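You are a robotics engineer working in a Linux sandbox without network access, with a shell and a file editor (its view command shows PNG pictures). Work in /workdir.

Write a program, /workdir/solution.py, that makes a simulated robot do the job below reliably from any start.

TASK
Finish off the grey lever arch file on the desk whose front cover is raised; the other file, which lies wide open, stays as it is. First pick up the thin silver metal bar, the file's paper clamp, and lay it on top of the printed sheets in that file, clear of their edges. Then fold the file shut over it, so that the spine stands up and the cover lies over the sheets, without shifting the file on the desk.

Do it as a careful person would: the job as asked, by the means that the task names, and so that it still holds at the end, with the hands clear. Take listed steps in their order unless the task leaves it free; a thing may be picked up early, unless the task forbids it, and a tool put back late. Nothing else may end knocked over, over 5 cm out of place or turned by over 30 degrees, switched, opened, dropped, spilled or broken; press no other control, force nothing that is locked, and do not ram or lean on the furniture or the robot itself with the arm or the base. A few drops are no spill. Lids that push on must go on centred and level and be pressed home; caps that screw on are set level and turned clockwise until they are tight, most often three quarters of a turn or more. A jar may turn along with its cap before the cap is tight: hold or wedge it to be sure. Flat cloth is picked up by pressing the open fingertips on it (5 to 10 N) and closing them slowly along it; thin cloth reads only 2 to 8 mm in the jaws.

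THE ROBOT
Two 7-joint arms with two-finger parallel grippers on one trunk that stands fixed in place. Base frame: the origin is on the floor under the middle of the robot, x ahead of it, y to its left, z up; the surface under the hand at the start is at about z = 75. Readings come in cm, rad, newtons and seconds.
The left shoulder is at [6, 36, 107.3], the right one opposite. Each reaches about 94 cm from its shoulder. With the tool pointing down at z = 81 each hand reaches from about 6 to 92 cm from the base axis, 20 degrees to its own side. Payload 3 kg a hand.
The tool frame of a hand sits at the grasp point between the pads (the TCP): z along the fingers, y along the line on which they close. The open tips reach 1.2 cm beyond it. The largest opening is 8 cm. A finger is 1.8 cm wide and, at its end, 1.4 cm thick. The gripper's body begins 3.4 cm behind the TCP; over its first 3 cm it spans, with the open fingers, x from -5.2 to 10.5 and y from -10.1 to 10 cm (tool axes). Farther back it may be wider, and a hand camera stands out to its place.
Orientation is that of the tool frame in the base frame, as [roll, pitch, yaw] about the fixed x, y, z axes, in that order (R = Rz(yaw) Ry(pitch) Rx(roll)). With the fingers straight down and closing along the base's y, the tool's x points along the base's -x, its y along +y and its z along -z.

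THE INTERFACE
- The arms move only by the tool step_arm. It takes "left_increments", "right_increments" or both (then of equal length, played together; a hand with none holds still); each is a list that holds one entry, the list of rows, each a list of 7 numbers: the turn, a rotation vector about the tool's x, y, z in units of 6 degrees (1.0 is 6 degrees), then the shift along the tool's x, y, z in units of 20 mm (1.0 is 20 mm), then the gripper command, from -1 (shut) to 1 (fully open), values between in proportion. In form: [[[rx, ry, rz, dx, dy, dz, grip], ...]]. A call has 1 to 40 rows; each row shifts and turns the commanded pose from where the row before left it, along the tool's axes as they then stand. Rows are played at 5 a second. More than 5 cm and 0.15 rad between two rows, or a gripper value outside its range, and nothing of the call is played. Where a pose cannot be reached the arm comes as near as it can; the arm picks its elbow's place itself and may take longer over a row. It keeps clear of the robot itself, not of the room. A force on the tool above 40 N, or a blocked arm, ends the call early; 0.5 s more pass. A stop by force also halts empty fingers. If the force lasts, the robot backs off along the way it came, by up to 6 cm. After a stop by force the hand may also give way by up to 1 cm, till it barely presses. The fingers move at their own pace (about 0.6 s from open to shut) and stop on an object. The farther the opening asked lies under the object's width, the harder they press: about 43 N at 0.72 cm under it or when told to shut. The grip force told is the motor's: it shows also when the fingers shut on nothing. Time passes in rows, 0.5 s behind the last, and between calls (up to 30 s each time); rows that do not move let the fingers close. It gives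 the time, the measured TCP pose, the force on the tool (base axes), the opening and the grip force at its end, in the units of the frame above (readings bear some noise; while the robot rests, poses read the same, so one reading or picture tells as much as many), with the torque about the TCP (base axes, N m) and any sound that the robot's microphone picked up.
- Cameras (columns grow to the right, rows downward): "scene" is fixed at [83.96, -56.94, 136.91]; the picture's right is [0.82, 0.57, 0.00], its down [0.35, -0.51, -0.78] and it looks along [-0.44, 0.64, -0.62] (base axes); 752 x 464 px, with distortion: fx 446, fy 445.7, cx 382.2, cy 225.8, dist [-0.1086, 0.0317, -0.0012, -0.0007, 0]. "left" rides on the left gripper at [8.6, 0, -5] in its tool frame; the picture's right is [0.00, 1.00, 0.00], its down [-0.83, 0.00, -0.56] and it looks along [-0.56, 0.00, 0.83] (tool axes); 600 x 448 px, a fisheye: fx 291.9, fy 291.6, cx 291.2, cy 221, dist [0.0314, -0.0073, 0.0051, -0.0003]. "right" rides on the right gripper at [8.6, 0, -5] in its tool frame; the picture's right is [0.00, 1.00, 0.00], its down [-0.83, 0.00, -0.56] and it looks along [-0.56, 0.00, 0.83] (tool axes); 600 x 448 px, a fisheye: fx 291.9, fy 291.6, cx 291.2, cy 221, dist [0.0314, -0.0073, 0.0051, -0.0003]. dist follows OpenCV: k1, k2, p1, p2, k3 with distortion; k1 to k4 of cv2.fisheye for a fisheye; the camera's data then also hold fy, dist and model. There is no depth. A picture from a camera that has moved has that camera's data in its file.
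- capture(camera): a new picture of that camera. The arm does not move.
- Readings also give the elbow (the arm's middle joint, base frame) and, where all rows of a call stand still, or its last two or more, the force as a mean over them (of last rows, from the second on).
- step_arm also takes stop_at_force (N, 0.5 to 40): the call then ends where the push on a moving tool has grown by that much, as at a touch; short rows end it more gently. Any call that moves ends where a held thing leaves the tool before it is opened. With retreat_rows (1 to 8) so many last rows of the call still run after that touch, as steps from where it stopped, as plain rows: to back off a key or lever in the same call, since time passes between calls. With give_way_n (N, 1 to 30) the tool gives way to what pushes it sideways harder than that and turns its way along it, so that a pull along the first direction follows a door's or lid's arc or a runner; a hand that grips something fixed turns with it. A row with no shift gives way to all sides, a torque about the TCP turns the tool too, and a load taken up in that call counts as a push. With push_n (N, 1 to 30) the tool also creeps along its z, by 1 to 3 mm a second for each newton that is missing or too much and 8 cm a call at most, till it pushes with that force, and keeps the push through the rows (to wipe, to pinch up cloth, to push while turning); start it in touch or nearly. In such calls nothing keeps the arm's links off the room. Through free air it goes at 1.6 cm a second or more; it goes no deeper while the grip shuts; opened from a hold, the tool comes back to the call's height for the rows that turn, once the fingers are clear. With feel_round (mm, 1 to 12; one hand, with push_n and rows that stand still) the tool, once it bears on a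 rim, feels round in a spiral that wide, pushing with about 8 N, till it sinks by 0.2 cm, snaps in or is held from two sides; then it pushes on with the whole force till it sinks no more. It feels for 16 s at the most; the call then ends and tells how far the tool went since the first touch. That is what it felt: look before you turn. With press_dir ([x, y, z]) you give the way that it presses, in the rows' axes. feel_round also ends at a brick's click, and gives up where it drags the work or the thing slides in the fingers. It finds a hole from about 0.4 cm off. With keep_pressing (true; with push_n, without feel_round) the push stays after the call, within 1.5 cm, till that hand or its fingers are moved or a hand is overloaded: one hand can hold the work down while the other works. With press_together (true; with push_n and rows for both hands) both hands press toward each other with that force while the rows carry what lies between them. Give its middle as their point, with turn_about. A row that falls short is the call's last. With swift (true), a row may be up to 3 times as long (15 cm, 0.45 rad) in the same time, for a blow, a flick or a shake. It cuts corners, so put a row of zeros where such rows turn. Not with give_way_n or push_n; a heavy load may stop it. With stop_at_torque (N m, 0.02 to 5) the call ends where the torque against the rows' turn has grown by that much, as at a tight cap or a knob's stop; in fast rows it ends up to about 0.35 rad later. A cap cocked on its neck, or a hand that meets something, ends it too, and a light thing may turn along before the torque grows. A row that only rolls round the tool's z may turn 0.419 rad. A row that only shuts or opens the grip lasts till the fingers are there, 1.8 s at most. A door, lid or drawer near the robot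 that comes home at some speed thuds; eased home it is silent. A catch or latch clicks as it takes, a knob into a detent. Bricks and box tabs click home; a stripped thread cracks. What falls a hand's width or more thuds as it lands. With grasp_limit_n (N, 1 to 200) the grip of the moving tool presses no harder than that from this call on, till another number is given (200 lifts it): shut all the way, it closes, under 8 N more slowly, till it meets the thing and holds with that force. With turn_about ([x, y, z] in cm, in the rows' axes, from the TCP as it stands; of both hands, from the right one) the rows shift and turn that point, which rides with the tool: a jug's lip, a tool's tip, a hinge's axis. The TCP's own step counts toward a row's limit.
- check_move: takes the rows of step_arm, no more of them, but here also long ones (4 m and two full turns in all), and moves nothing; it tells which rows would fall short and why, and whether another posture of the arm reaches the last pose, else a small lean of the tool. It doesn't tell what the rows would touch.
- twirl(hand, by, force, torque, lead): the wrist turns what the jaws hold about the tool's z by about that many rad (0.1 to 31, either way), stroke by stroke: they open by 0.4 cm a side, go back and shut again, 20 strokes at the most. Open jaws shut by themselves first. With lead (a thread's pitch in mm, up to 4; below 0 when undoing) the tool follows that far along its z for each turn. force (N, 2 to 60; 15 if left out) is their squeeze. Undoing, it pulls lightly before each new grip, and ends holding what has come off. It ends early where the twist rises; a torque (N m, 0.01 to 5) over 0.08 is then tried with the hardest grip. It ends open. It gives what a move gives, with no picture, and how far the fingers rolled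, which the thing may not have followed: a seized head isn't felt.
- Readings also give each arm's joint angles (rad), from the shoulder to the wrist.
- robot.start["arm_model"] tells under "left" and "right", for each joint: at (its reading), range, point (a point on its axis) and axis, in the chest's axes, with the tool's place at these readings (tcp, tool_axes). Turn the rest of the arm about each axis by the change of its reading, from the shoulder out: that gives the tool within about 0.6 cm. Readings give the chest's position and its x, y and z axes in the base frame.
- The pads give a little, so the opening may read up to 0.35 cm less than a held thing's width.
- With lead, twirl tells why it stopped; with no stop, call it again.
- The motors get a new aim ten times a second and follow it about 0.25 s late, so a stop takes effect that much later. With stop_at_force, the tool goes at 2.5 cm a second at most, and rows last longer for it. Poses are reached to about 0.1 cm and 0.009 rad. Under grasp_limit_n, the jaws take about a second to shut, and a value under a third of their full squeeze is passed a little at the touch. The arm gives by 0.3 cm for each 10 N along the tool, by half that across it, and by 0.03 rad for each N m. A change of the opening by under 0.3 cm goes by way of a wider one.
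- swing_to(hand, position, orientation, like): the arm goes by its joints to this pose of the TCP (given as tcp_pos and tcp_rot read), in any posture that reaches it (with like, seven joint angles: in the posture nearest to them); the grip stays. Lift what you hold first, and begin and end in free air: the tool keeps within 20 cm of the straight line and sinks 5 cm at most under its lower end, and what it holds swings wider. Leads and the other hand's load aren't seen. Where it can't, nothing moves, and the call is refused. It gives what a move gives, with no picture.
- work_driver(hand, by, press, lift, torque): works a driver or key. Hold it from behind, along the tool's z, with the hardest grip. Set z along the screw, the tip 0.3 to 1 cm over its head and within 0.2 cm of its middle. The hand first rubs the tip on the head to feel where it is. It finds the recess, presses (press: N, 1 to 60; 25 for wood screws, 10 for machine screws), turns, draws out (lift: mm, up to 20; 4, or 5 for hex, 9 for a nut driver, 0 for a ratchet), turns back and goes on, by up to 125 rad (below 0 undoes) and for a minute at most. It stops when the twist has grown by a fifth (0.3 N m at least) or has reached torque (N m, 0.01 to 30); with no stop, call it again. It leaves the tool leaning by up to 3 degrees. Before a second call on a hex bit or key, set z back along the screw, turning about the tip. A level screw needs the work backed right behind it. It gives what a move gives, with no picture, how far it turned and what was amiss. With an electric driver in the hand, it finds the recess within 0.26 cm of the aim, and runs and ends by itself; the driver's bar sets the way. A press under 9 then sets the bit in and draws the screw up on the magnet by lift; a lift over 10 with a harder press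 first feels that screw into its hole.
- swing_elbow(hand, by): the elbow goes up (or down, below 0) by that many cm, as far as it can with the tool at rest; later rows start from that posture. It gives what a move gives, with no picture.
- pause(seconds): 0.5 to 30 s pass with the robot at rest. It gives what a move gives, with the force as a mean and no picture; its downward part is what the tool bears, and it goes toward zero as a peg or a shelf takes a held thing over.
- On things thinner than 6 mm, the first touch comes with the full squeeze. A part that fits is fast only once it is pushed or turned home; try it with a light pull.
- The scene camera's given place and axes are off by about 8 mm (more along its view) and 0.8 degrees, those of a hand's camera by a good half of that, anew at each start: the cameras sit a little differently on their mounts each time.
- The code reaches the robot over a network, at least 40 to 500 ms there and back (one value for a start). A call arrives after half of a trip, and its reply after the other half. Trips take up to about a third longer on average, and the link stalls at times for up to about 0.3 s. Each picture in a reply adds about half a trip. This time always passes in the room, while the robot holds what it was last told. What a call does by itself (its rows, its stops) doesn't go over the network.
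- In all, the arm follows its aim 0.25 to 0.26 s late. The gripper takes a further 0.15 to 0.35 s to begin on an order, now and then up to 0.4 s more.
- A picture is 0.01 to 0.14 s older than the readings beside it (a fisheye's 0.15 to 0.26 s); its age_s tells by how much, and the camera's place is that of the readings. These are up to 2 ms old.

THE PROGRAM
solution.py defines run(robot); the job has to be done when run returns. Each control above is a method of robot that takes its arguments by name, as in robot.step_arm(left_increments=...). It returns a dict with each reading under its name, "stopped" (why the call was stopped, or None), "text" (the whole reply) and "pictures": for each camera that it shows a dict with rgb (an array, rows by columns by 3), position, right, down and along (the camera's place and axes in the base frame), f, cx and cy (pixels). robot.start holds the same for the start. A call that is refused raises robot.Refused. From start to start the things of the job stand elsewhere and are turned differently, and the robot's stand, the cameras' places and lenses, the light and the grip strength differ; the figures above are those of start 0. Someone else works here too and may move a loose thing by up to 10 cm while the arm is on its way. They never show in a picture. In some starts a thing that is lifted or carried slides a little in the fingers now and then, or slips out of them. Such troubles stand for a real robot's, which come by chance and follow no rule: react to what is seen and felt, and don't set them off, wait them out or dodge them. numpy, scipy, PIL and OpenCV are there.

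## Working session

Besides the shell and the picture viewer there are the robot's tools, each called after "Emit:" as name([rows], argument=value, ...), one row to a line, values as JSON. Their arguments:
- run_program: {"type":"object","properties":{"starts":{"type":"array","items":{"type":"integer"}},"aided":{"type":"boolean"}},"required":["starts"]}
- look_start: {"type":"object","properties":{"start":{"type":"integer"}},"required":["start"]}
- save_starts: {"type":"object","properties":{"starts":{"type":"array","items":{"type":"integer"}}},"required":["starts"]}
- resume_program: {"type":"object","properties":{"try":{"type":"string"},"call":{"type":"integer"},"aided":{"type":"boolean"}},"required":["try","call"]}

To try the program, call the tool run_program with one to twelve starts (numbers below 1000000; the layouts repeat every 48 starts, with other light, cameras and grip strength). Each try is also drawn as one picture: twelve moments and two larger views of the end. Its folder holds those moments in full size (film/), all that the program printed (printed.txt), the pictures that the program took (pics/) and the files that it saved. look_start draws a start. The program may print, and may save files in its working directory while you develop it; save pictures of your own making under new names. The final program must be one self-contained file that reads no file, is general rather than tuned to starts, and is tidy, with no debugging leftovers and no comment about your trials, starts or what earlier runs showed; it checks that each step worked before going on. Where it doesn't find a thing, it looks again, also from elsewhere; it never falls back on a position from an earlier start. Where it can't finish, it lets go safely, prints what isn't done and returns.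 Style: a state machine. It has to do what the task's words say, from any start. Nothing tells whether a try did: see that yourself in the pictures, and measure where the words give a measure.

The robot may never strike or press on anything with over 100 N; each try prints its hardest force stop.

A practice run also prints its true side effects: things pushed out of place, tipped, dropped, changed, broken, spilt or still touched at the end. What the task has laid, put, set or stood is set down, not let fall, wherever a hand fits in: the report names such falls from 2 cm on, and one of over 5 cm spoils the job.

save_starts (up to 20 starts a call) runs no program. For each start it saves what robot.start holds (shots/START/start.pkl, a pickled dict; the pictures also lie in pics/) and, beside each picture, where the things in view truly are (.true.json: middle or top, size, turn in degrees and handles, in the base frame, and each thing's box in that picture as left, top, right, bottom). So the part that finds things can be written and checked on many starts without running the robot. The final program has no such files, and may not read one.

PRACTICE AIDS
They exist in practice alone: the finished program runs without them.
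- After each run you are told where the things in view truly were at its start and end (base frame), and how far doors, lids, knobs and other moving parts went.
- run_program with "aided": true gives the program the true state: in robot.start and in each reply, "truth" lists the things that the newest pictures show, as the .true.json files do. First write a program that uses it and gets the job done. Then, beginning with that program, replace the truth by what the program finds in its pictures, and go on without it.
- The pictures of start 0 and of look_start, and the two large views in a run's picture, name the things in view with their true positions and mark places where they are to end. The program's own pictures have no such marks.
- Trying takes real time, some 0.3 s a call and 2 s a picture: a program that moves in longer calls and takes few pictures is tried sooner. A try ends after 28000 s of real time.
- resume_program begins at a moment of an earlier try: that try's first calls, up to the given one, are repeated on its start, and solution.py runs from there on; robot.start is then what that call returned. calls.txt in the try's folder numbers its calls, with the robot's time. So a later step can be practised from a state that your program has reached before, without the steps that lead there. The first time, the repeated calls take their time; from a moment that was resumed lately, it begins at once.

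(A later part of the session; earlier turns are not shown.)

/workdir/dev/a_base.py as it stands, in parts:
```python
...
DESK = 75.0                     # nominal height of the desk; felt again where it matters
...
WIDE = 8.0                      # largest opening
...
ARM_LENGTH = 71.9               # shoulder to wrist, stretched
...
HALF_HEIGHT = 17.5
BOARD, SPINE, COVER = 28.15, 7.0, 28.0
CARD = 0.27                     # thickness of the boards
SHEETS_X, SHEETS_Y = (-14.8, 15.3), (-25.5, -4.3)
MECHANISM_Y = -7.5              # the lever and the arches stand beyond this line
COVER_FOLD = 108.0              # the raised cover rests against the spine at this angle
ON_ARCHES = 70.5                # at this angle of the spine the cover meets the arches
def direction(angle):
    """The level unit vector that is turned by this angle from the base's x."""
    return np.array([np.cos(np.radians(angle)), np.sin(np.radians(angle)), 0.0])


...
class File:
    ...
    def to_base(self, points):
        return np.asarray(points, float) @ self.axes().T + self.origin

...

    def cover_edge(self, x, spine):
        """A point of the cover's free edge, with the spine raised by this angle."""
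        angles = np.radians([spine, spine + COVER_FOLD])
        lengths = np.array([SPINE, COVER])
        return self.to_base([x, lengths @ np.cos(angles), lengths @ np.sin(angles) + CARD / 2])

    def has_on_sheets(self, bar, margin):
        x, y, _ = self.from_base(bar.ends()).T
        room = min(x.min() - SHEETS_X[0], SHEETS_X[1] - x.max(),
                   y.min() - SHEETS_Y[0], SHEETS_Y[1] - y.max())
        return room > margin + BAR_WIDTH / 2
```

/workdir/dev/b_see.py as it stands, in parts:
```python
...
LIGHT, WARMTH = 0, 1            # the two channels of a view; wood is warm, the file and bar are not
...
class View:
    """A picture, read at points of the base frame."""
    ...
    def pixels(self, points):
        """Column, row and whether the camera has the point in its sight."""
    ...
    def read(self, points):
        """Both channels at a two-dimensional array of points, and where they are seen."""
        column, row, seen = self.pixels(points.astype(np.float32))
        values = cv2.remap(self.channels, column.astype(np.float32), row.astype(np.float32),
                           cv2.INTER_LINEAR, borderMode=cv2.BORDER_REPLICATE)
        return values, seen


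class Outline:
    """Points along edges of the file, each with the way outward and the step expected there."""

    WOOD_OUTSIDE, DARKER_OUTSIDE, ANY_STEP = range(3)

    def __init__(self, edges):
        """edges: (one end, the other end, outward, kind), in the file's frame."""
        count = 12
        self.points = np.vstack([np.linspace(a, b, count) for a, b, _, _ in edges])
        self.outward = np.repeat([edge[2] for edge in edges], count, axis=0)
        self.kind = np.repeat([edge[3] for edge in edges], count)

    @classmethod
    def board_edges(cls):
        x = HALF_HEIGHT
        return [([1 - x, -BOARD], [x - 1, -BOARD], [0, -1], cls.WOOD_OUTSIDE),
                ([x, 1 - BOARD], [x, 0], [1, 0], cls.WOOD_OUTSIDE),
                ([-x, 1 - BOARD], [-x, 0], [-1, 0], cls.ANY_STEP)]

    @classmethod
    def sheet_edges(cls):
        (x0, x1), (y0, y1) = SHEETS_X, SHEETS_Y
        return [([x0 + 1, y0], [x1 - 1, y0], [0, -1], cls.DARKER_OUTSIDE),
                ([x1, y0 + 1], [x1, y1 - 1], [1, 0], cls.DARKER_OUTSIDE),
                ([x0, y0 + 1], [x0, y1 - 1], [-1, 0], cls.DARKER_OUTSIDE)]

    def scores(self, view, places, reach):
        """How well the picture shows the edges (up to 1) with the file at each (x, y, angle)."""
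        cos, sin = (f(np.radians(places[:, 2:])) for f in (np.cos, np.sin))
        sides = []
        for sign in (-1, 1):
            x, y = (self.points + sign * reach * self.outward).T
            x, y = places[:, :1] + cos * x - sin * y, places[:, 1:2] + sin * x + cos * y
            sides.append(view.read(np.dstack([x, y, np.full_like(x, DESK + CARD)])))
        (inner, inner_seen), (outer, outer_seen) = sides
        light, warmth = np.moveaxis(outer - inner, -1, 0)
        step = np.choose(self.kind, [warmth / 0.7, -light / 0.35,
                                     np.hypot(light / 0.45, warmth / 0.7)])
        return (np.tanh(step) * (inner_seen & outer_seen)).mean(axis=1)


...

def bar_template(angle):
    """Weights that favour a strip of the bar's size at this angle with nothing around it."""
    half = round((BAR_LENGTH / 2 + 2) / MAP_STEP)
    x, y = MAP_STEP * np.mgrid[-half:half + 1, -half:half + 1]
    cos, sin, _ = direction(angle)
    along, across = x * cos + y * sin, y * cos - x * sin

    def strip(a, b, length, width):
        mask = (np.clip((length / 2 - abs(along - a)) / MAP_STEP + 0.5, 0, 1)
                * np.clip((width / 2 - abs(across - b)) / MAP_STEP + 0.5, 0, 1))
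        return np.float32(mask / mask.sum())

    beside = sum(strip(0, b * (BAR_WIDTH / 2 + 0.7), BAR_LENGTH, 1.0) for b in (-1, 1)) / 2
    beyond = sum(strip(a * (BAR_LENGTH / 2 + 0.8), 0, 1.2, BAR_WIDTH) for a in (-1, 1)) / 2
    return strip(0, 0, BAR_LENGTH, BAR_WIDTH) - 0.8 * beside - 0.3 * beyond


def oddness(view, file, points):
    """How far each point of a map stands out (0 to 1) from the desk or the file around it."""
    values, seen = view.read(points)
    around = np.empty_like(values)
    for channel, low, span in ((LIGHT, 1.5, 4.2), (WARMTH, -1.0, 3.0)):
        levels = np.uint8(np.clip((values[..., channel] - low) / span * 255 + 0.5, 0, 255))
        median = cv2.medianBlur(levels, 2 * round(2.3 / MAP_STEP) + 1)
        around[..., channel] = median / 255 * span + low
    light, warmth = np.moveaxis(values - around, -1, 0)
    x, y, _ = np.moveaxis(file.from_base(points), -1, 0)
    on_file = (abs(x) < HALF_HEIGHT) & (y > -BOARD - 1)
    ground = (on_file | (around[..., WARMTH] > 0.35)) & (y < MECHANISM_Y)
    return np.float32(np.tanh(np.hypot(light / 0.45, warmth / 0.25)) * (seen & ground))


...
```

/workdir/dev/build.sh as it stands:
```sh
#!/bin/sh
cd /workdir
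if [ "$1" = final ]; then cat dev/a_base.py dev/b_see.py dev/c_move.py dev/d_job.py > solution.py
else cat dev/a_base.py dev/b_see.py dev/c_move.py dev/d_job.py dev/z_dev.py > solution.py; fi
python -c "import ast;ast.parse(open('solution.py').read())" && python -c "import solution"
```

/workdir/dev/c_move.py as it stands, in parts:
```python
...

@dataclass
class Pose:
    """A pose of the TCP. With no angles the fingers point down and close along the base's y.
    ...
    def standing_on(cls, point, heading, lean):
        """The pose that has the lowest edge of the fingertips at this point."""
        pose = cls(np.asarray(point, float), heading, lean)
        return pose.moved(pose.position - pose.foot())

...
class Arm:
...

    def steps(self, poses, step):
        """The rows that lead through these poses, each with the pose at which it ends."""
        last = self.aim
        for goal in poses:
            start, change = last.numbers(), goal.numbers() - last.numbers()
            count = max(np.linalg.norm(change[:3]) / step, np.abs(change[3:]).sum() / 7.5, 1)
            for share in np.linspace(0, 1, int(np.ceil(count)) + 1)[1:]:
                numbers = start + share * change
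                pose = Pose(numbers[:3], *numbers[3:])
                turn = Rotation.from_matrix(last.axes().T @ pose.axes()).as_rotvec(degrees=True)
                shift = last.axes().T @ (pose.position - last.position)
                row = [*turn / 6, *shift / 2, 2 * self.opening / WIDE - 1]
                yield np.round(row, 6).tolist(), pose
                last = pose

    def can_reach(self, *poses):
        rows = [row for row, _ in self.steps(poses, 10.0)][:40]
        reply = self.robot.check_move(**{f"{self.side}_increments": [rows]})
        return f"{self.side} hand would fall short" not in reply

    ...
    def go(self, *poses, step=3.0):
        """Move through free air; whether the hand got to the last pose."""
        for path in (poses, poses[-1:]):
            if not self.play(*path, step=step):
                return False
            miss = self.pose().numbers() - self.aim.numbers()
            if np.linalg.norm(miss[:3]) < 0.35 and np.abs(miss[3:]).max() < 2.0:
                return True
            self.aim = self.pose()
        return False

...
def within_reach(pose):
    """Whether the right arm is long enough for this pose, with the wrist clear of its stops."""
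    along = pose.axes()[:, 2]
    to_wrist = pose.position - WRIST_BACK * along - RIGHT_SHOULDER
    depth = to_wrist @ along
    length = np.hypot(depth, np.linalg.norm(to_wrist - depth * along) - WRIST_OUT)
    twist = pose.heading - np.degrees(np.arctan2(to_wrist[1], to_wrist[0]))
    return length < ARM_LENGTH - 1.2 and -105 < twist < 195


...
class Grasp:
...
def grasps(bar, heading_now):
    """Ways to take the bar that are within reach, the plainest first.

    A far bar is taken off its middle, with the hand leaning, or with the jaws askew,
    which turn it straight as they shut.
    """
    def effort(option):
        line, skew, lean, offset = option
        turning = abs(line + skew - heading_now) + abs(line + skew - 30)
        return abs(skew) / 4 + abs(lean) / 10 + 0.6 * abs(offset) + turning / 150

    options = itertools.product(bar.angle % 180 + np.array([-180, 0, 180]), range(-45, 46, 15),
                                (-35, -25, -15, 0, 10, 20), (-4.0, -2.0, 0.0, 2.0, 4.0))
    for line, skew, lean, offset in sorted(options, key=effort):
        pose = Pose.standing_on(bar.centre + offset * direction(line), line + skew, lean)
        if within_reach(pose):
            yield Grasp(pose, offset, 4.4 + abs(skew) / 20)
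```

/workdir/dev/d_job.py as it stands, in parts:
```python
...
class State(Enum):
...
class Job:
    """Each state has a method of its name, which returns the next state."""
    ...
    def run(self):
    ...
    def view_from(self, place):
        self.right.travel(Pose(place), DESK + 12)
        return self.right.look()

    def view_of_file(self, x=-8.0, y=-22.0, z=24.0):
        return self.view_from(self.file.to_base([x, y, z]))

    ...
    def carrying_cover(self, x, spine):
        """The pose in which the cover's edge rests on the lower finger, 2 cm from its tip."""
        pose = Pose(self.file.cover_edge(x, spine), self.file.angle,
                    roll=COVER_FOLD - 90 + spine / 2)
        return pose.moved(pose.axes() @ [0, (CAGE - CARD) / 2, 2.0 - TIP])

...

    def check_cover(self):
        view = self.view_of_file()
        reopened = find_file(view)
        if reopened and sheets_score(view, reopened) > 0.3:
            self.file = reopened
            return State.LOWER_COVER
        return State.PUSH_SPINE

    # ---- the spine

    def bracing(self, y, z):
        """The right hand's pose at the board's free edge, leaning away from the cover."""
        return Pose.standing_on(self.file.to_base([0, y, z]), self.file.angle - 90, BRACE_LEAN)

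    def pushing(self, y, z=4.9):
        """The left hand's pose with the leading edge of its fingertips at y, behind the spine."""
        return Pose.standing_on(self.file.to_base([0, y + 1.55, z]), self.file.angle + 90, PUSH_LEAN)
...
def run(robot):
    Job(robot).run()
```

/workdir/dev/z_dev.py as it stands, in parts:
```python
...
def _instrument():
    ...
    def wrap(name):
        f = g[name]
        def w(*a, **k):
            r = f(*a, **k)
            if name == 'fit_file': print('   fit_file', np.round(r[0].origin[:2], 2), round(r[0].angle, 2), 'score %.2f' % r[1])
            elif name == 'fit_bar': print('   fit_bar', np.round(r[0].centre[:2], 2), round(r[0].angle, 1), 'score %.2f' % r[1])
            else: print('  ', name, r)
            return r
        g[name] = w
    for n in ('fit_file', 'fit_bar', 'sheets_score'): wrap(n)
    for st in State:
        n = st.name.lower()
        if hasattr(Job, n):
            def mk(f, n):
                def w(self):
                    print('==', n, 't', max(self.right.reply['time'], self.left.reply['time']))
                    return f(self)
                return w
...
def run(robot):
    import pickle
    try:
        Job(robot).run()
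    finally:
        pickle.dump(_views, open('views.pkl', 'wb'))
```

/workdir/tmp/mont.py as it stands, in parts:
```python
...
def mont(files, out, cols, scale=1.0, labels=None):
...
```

```bash
cd /workdir && cat runs/010_start32/printed.txt | cut -c1-230; dev/build.sh
```

```text
(264, -45, -35, 0) 22 [ 69.9 203.1] ok
(264, -45, -35, 2) 22 [ 69.1 204.5] ok
(264, -45, -40, 2) 23 [ 68.5 205. ] ok
(264, -45, -40, 3) 23 [ 68.1 205.8] ok
(264, -45, -45, 2) 23 [ 68.1 205.5] ok
(264, -35, -45, 3) 25 [ 68.2 218. ] ok
(264, -30, -45, 4) 25 [ 68.3 224.5] row 25 (row 25: joint 2, 7 at its end (1 is at the shoulder); short by 3.0 cm and 0.017 rad; another posture of the arm reaches the last pose)
(264, -55, -40, 0) 21 [ 69.  191.8] ok
(264, -55, -40, 2) 21 [ 68.2 193.3] ok
(84, -45, 20, -2) 12 [72.  22.9] ok
(84, -45, 22, -3) 13 [71.1 23.8] ok
(84, -45, 25, -3) 13 [70.5 24.2] ok
(84, -55, 22, -3) 14 [70.9 12.9] ok
(84, -45, 20, -4) 12 [71.2 24.3] ok
('twist', 205) 20 [ 62.4 186.6] ok
('twist', 215) 21 [ 62.5 198.4] ok
('twist', 225) 23 [ 62.9 210. ] ok
('twist', 230) 23 [ 63.2 215.7] ok
('twist', 235) 24 [ 63.6 221.4] ok
('twist', 240) 25 [ 64. 227.] ok
('twist', 250) 26 [ 65.1 238. ] row 25, 26 (row 25: joint 2, 7 at its end (1 is at the shoulder); short by 0.5 cm and 0.052 rad; another posture of the arm reaches the last pose)
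('len', 83) 15 [69.  0.] ok
('len', 84) 15 [70.  0.] ok
('len', 84.5) 15 [70.5  0. ] ok
('len', 85) 15 [71.  0.] ok
('len', 85.5) 15 [71.5  0. ] ok
('len', 86) 15 [72.  0.] ok
('len', 86.5) 15 [72.5  0. ] row 15 (row 15: the arm is stretched; short by 2.0 cm and 0.0 rad; no clear posture reaches the last pose from here; it does with the tool turned by [0.0, -0.524, 0.0] rad about the base axes)
('len-40', 88) 17 [ 65.2 180. ] ok
('len-40', 89) 17 [ 66.2 180. ] ok
('len-40', 90) 17 [ 67.1 180. ] ok
('len-40', 91) 17 [ 68.1 180. ] ok
('len-40', 92) 17 [ 69. 180.] ok
('len-40', 93) 17 [ 70. 180.] ok
('len-40', 94) 17 [ 70.9 180. ] ok
('len-40', 95) 17 [ 71.9 180. ] ok
('len20', 88) 17 [68.6  0. ] ok
('len20', 89) 17 [69.6  0. ] ok
('len20', 90) 17 [70.6  0. ] ok
('len20', 91) 17 [71.6  0. ] ok
('len20', 92) 17 [72.5  0. ] row 17 (row 17: the arm is stretched; short by 2.1 cm and 0.0 rad; no clear posture reaches the last pose from here)
```

```bash
cd /workdir && python - <<'EOF'
import re
s=open('dev/b_see.py').read()
a=s.index('class Outline:'); b=s.index('def bar_template')
s=s[:a]+'''class Outline:
    """Points along edges of the file, each with the way outward and the step expected there."""

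    WOOD_OUTSIDE, DARKER_OUTSIDE, ANY_STEP = range(3)

    def __init__(self, edges):
        """edges: (one end, the other end, outward, kind), in the file's frame."""
        count = 12
        self.points = np.vstack([np.linspace(a, b, count + 2)[1:-1] for a, b, _, _ in edges])
        self.outward = np.repeat([edge[2] for edge in edges], count, axis=0)
        self.kind = np.repeat([edge[3] for edge in edges], count)

    @classmethod
    def with_cover_raised(cls):
        x, z = HALF_HEIGHT, CARD
        (x0, x1), (y0, y1) = SHEETS_X, SHEETS_Y
        return cls([([-x, -BOARD, z], [x, -BOARD, z], [0, -1, 0], cls.WOOD_OUTSIDE),
                    ([x, -BOARD, z], [x, 0, z], [1, 0, 0], cls.WOOD_OUTSIDE),
                    ([-x, -BOARD, z], [-x, 0, z], [-1, 0, 0], cls.ANY_STEP),
                    ([x0, y0, z], [x1, y0, z], [0, -1, 0], cls.DARKER_OUTSIDE),
                    ([x1, y0, z], [x1, y1, z], [1, 0, 0], cls.DARKER_OUTSIDE),
                    ([x0, y0, z], [x0, y1, z], [-1, 0, 0], cls.DARKER_OUTSIDE)])

    @classmethod
    def with_cover_lowered(cls):
        x = HALF_HEIGHT
        fold, edge = cover_section(ON_ARCHES)
        return cls([([-x, -BOARD, CARD], [x, -BOARD, CARD], [0, -1, 0], cls.WOOD_OUTSIDE),
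                    ([x, *edge], [x, *fold], [1, 0, 0], cls.WOOD_OUTSIDE),
                    ([-x, *edge], [-x, *fold], [-1, 0, 0], cls.ANY_STEP),
                    ([-x, *fold], [x, *fold], [0, 1, 0], cls.WOOD_OUTSIDE)])

    def scores(self, view, places, reach):
        """How well the picture shows the edges (up to 1) with the file at each (x, y, angle)."""
        cos, sin = (f(np.radians(places[:, 2:])) for f in (np.cos, np.sin))
        sides = []
        for sign in (-1, 1):
            x, y, z = (self.points + sign * reach * self.outward).T
            x, y = places[:, :1] + cos * x - sin * y, places[:, 1:2] + sin * x + cos * y
            sides.append(view.read(np.dstack(np.broadcast_arrays(x, y, DESK + z))))
        (inner, inner_seen), (outer, outer_seen) = sides
        light, warmth = np.moveaxis(outer - inner, -1, 0)
        step = np.choose(self.kind, [warmth / 0.7, -light / 0.35,
                                     np.hypot(light / 0.45, warmth / 0.7)])
        return (np.tanh(step) * (inner_seen & outer_seen)).mean(axis=1)


RAISED, LOWERED = Outline.with_cover_raised(), Outline.with_cover_lowered()


def grid(centre, spans, steps):
    lines = [c + step * np.arange(-round(span / step), round(span / step) + 1)
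             for c, span, step in zip(centre, spans, steps)]
    return np.stack(np.meshgrid(*lines, indexing="ij"), axis=-1).reshape(-1, len(lines))


def fit_file(view, outline):
    """The best fit of the outline on the part of the desk that both hands reach, and its score."""
    place = (60.0, 15.0, 0.0)
    for spans, steps, reach in [((27, 27, 30), (1.5, 1.5, 5), 1.2),
                                ((2, 2, 6), (0.5, 0.5, 1.5), 0.6),
                                ((0.6, 0.6, 1.5), (0.1, 0.1, 0.25), 0.3)]:
        places = grid(place, spans, steps)
        place = places[outline.scores(view, places, reach).argmax()]
    score = outline.scores(view, place[None], 0.8)[0]
    return File(np.array([place[0], place[1], DESK]), place[2]), score


def find_file(view):
    """The file, if it shows with its cover raised."""
    file, score = fit_file(view, RAISED)
    return file if score > 0.35 else None


'''+s[b:]
s=s.replace('''    on_file = (abs(x) < HALF_HEIGHT) & (y > -BOARD - 1)
    ground = (on_file | (around[..., WARMTH] > 0.35)) & (y < MECHANISM_Y)
''','''    on_file = (abs(x) < HALF_HEIGHT) & (y > -BOARD - 1)
    ground = np.where(on_file, y < MECHANISM_Y, (around[..., WARMTH] > 0.35) & (y < 0))
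''')
open('dev/b_see.py','w').write(s)

s=open('dev/a_base.py').read()
a=s.index('    def cover_edge'); b=s.index('    def has_on_sheets')
s=s[:a]+s[b:]
s=s.replace('''@dataclass
class Bar:''','''def cover_section(spine):
    """(y, z) of the cover's fold and of its free edge, with the spine raised by this angle."""
    fold = SPINE * direction(spine)[:2] + [0.0, CARD / 2]
    return fold, fold + COVER * direction(spine + COVER_FOLD)[:2]


@dataclass
class Bar:''')
open('dev/a_base.py','w').write(s)

s=open('dev/c_move.py').read()
s=s.replace('np.linalg.norm(miss[:3]) < 0.35','np.linalg.norm(miss[:3]) < 0.6')
s=s.replace('length < ARM_LENGTH - 1.2 and -105 < twist < 195','length < ARM_LENGTH - 1.2 and -105 < twist < 210')
s=s.replace('''range(-45, 46, 15),
                                (-35, -25, -15, 0, 10, 20), (-4.0, -2.0, 0.0, 2.0, 4.0))
    for line, skew, lean, offset in sorted(options, key=effort):
        pose = Pose.standing_on(bar.centre + offset * direction(line), line + skew, lean)
        if within_reach(pose):
            yield Grasp(pose, offset, 4.4 + abs(skew) / 20)''','''range(-60, 61, 15),
                                (-40, -30, -20, 0, 10, 20), (-4.0, -2.0, 0.0, 2.0, 4.0))
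    for line, skew, lean, offset in sorted(options, key=effort):
        pose = Pose.standing_on(bar.centre + offset * direction(line), line + skew, lean)
        if abs(offset) + abs(skew) / 20 < 5 and within_reach(pose):
            yield Grasp(pose, offset, min(4.4 + abs(skew) / 15, WIDE))''')
s=s.replace('''np.abs(change[3:]).sum() / 7.5, 1)''','''np.abs(change[3:]).sum() / turn_step, 1)''')
s=s.replace('def steps(self, poses, step):','def steps(self, poses, step, turn_step=7.5):')
s=s.replace('''        rows = [row for row, _ in self.steps(poses, 10.0)][:40]''','''        rows = [row for row, _ in self.steps(poses, 10.0, 15.0)]''')
open('dev/c_move.py','w').write(s)

s=open('dev/d_job.py').read()
s=s.replace('''        pose = Pose(self.file.cover_edge(x, spine), self.file.angle,
                    roll=COVER_FOLD - 90 + spine / 2)''','''        _, edge = cover_section(spine)
        pose = Pose(self.file.to_base([x, *edge]), self.file.angle, roll=COVER_FOLD - 90 + spine / 2)''')
a=s.index('    def check_cover'); b=s.index('    # ---- the spine')
s=s[:a]+'''    def check_cover(self):
        for x in (-8.0, -2.0):
            view = self.view_of_file(x)
            raised, raised_score = fit_file(view, RAISED)
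            lowered, lowered_score = fit_file(view, LOWERED)
            if lowered_score > max(raised_score, 0.35):
                self.file = lowered
                return State.PUSH_SPINE
            if raised_score > 0.35:
                self.file = raised
                return State.LOWER_COVER
        return State.GIVE_UP

'''+s[b:]
open('dev/d_job.py','w').write(s)
s=open('dev/z_dev.py').read()
s=s.replace("('fit_file', 'fit_bar', 'sheets_score')","('fit_file', 'fit_bar')")
s=s.replace("print('   fit_file', np","print('   fit_file', 'raised' if a[1] is RAISED else 'lowered', np")
# keep the reply short: write the log to a file
s=s.replace("""    import pickle
    try:
        Job(robot).run()
    finally:
""","""    import pickle, io, contextlib
    log = io.StringIO()
    try:
        with contextlib.redirect_stdout(log):
            Job(robot).run()
    finally:
        text = log.getvalue()
        open('log.txt', 'w').write(text)
        lines = text.strip().split('\\n')
        print(' '.join(l.split()[1] for l in lines if l.startswith('==')), '|', lines[-1])
""")
open('dev/z_dev.py','w').write(s)
EOF
dev/build.sh; cat > dev/t_cov.py <<'EOF'
import pickle,sys,glob
exec(open('dev/a_base.py').read()+open('dev/b_see.py').read())
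for d in sys.argv[1:]:
    for i,(p,h) in enumerate(pickle.load(open(d+'/views.pkl','rb'))):
        if h[0][2]<90: continue
        v=View(p,h); a,sa=fit_file(v,RAISED); b,sb=fit_file(v,LOWERED)
        print(d,i,np.round(h[0]),'raised',np.round(a.origin[:2],1),a.angle,round(sa,2),'lowered',np.round(b.origin[:2],1),b.angle,round(sb,2))
EOF
python dev/t_cov.py runs/009_start0 runs/009_start34
```

```text
runs/009_start0 0 [ 50. -24. 106.] raised [61.3 15.6] -0.75 0.67 lowered [60.9 15.5] -1.0 0.36
runs/009_start0 1 [53. -6. 99.] raised [61.2 15.7] -0.25 0.6 lowered [61.5 15.7] -1.0 0.33
runs/009_start0 2 [ 50. -24. 106.] raised [61.2 15.6] -0.75 0.67 lowered [60.8 15.5] -0.75 0.36
runs/009_start0 6 [53. -6. 99.] raised [61.2 15.7] -0.25 0.51 lowered [61.4 15.6] -0.75 0.3
runs/009_start0 7 [53. -6. 99.] raised [72.4 14.3] 0.5 0.21 lowered [61.4 15.8] -0.25 0.53
runs/009_start34 0 [ 50. -24. 106.] raised [61.8 16. ] 0.0 0.43 lowered [61.3 15.9] -0.5 0.35
runs/009_start34 1 [54. -6. 99.] raised [61.8 15.5] 0.0 0.41 lowered [61.9 15.5] 0.0 0.32
runs/009_start34 2 [ 50. -24. 106.] raised [61.9 16. ] 0.25 0.45 lowered [61.2 15.9] 0.5 0.34
runs/009_start34 6 [54. -6. 99.] raised [61.8 15.5] 0.0 0.4 lowered [62.  15.5] -0.25 0.3
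runs/009_start34 7 [54. -6. 99.] raised [61.6 14.1] -0.25 0.18 lowered [61.7 15.5] 0.0 0.26
```

```bash
cd /workdir && cat > dev/t_show.py <<'EOF'
import pickle,sys,glob
sys.path.insert(0,'tmp'); from mont import mont
exec(open('dev/a_base.py').read()+open('dev/b_see.py').read())
ims=[];lab=[]
for a in sys.argv[1:]:
    d,i,k=a.split(':'); p,h=pickle.load(open(d+'/views.pkl','rb'))[int(i)]
    v=View(p,h); o=RAISED if k=='r' else LOWERED; f,s=fit_file(v,o)
    im=np.ascontiguousarray(p['rgb'][...,::-1]).copy()
    c,r,seen=v.pixels(np.float32(f.to_base(o.points)))
    for x,y,q in zip(c,r,seen): cv2.circle(im,(int(x),int(y)),1,(0,255,0) if q else (0,0,255),-1)
    ins,_=v.read(f.to_base(o.points-0.8*o.outward)[None]); outs,_=v.read(f.to_base(o.points+0.8*o.outward)[None])
    dd=(outs-ins)[0].reshape(-1,12,2)
    print(a,round(s,2),'seen',seen.reshape(-1,12).sum(1),'light',np.round(np.median(dd[...,0],1),2),'warm',np.round(np.median(dd[...,1],1),2))
    ims.append(im);lab.append(a)
mont(ims,'tmp/m1.png',2,1.0,lab)
EOF
python dev/t_show.py runs/009_start0:6:r runs/009_start0:7:l runs/009_start34:6:r runs/009_start34:7:l
```

```text
runs/009_start0:6:r 0.51 seen [11  6 12 12  5 12] light [-0.17 -0.15  0.14 -0.32 -0.3  -0.28] warm [ 0.57  0.56  0.12 -0.04 -0.03 -0.02]
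runs/009_start0:7:l 0.53 seen [12  7 12 11] light [ 0.03 -0.12  0.2  -0.15] warm [0.59 0.56 0.12 0.55]
runs/009_start34:6:r 0.4 seen [11  6 12 12  5 12] light [-0.18 -0.25  0.12 -0.34  0.03 -0.29] warm [ 0.6   0.03  0.12 -0.03 -0.   -0.02]
runs/009_start34:7:l 0.26 seen [12  6 12 11] light [0.02 0.02 0.13 0.01] warm [0.6  0.   0.13 0.  ]
```

View /workdir/tmp/m1.png

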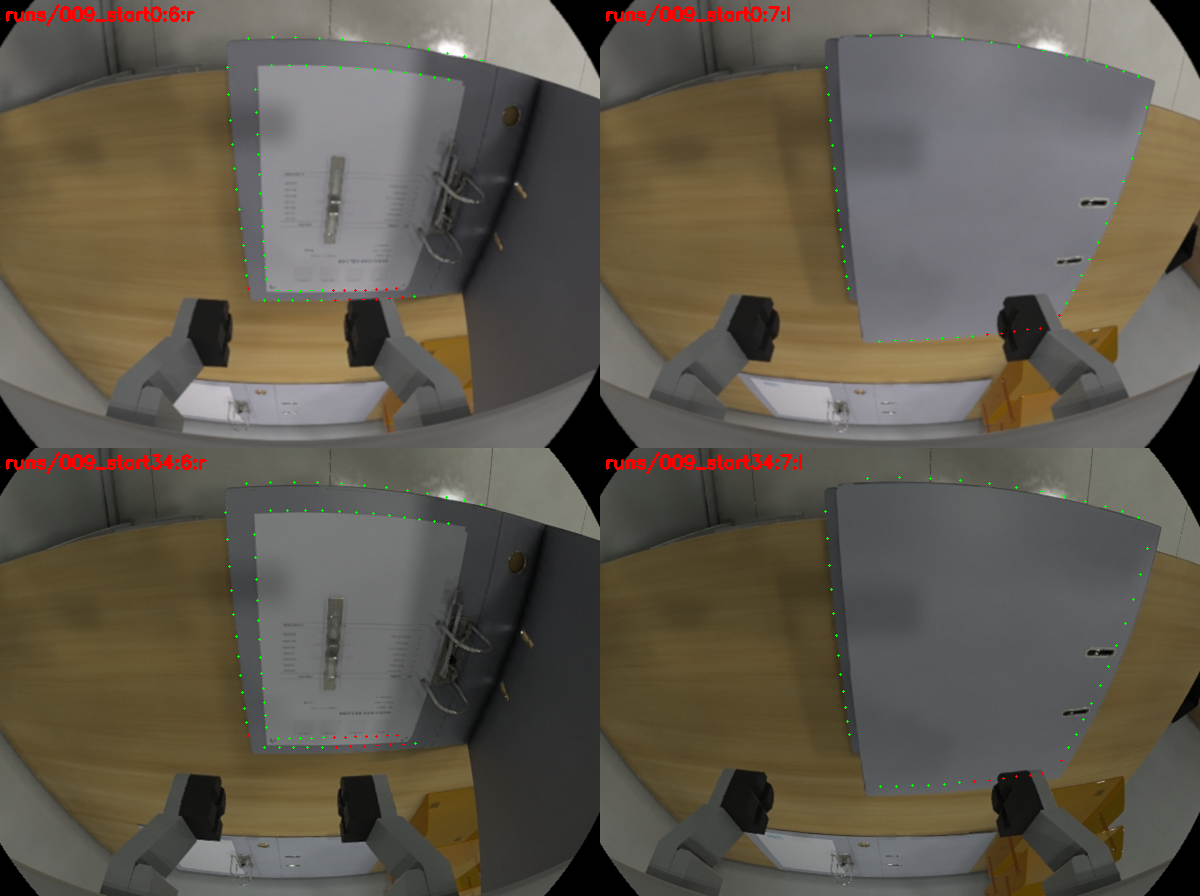

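```bash
cd /workdir && python - <<'EOF'
s=open('dev/b_see.py').read()
s=s.replace('''        """How well the picture shows the edges (up to 1) with the file at each (x, y, angle)."""
        cos, sin = (f(np.radians(places[:, 2:])) for f in (np.cos, np.sin))
        sides = []
        for sign in (-1, 1):
            x, y, z = (self.points + sign * reach * self.outward).T
            x, y = places[:, :1] + cos * x - sin * y, places[:, 1:2] + sin * x + cos * y
            sides.append(view.read(np.dstack(np.broadcast_arrays(x, y, DESK + z))))
''','''        """How well the picture shows the edges (up to 1) with the file at each (x, y, z, angle)."""
        x0, y0, z0, angle = places.T[..., None]
        cos, sin = np.cos(np.radians(angle)), np.sin(np.radians(angle))
        sides = []
        for sign in (-1, 1):
            x, y, z = (self.points + sign * reach * self.outward).T
            sides.append(view.read(np.dstack([x0 + cos * x - sin * y, y0 + sin * x + cos * y, z0 + z])))
''')
s=s.replace('''    """The best fit of the outline on the part of the desk that both hands reach, and its score."""
    place = (60.0, 15.0, 0.0)
    for spans, steps, reach in [((27, 27, 30), (1.5, 1.5, 5), 1.2),
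                                ((2, 2, 6), (0.5, 0.5, 1.5), 0.6),
                                ((0.6, 0.6, 1.5), (0.1, 0.1, 0.25), 0.3)]:
''','''    """The best fit of the outline on the part of the desk that both hands reach, and its score.

    The height is fitted too, since the camera does not sit exactly where it is said to.
    """
    place = (60.0, 15.0, DESK, 0.0)
    for spans, steps, reach in [((27, 27, 0, 30), (1.5, 1.5, 1, 5), 1.4),
                                ((2, 2, 1.5, 6), (0.5, 0.5, 0.5, 1.5), 0.6),
                                ((0.6, 0.6, 0.4, 1.5), (0.15, 0.15, 0.2, 0.25), 0.3)]:
''')
s=s.replace("return File(np.array([place[0], place[1], DESK]), place[2]), score","return File(np.array([*place[:2], DESK]), place[3]), score")
open('dev/b_see.py','w').write(s)
s=open('dev/d_job.py').read()
s=s.replace("def view_of_file(self, x=-8.0, y=-22.0, z=24.0):\n        return self.view_from(self.file.to_base([x, y, z]))","def view_of_file(self, x=-7.0):\n        return self.view_from(self.file.to_base([x, -22.0, 28.0]))")
s=s.replace("for x in (-8.0, -2.0):","for x in (-7.0, -2.0):")
open('dev/d_job.py','w').write(s)
EOF
dev/build.sh; time python dev/t_cov.py runs/009_start0 runs/009_start34
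```

```text
runs/009_start0 0 [ 50. -24. 106.] raised [61.2 15.5] -0.75 0.64 lowered [61.  15.7] -1.0 0.36
runs/009_start0 1 [53. -6. 99.] raised [61.2 15.8] -0.5 0.6 lowered [61.5 15.6] -0.75 0.34
runs/009_start0 2 [ 50. -24. 106.] raised [61.2 15.5] -0.5 0.67 lowered [61.  16.2] -0.75 0.36
runs/009_start0 6 [53. -6. 99.] raised [61.2 15.6] -0.25 0.51 lowered [61.2 15.5] -0.25 0.31
runs/009_start0 7 [53. -6. 99.] raised [71.8 14.4] 0.5 0.21 lowered [61.2 15.7] -0.5 0.52
runs/009_start34 0 [ 50. -24. 106.] raised [61.6 15.5] -0.25 0.61 lowered [61.4 16.5] -0.5 0.36
runs/009_start34 1 [54. -6. 99.] raised [61.8 15.8] 0.0 0.61 lowered [62.2 15.6] 0.25 0.34
runs/009_start34 2 [ 50. -24. 106.] raised [61.6 15.5] -0.25 0.61 lowered [61.3 16.5] -0.25 0.36
runs/009_start34 6 [54. -6. 99.] raised [61.8 15.7] 0.0 0.51 lowered [61.9 15.4] 0.0 0.29
runs/009_start34 7 [54. -6. 99.] raised [74.5 14.2] 1.0 0.2 lowered [61.7 15.7] 0.25 0.51
real	0m5.176s
user	0m5.047s
sys	0m0.555s
```

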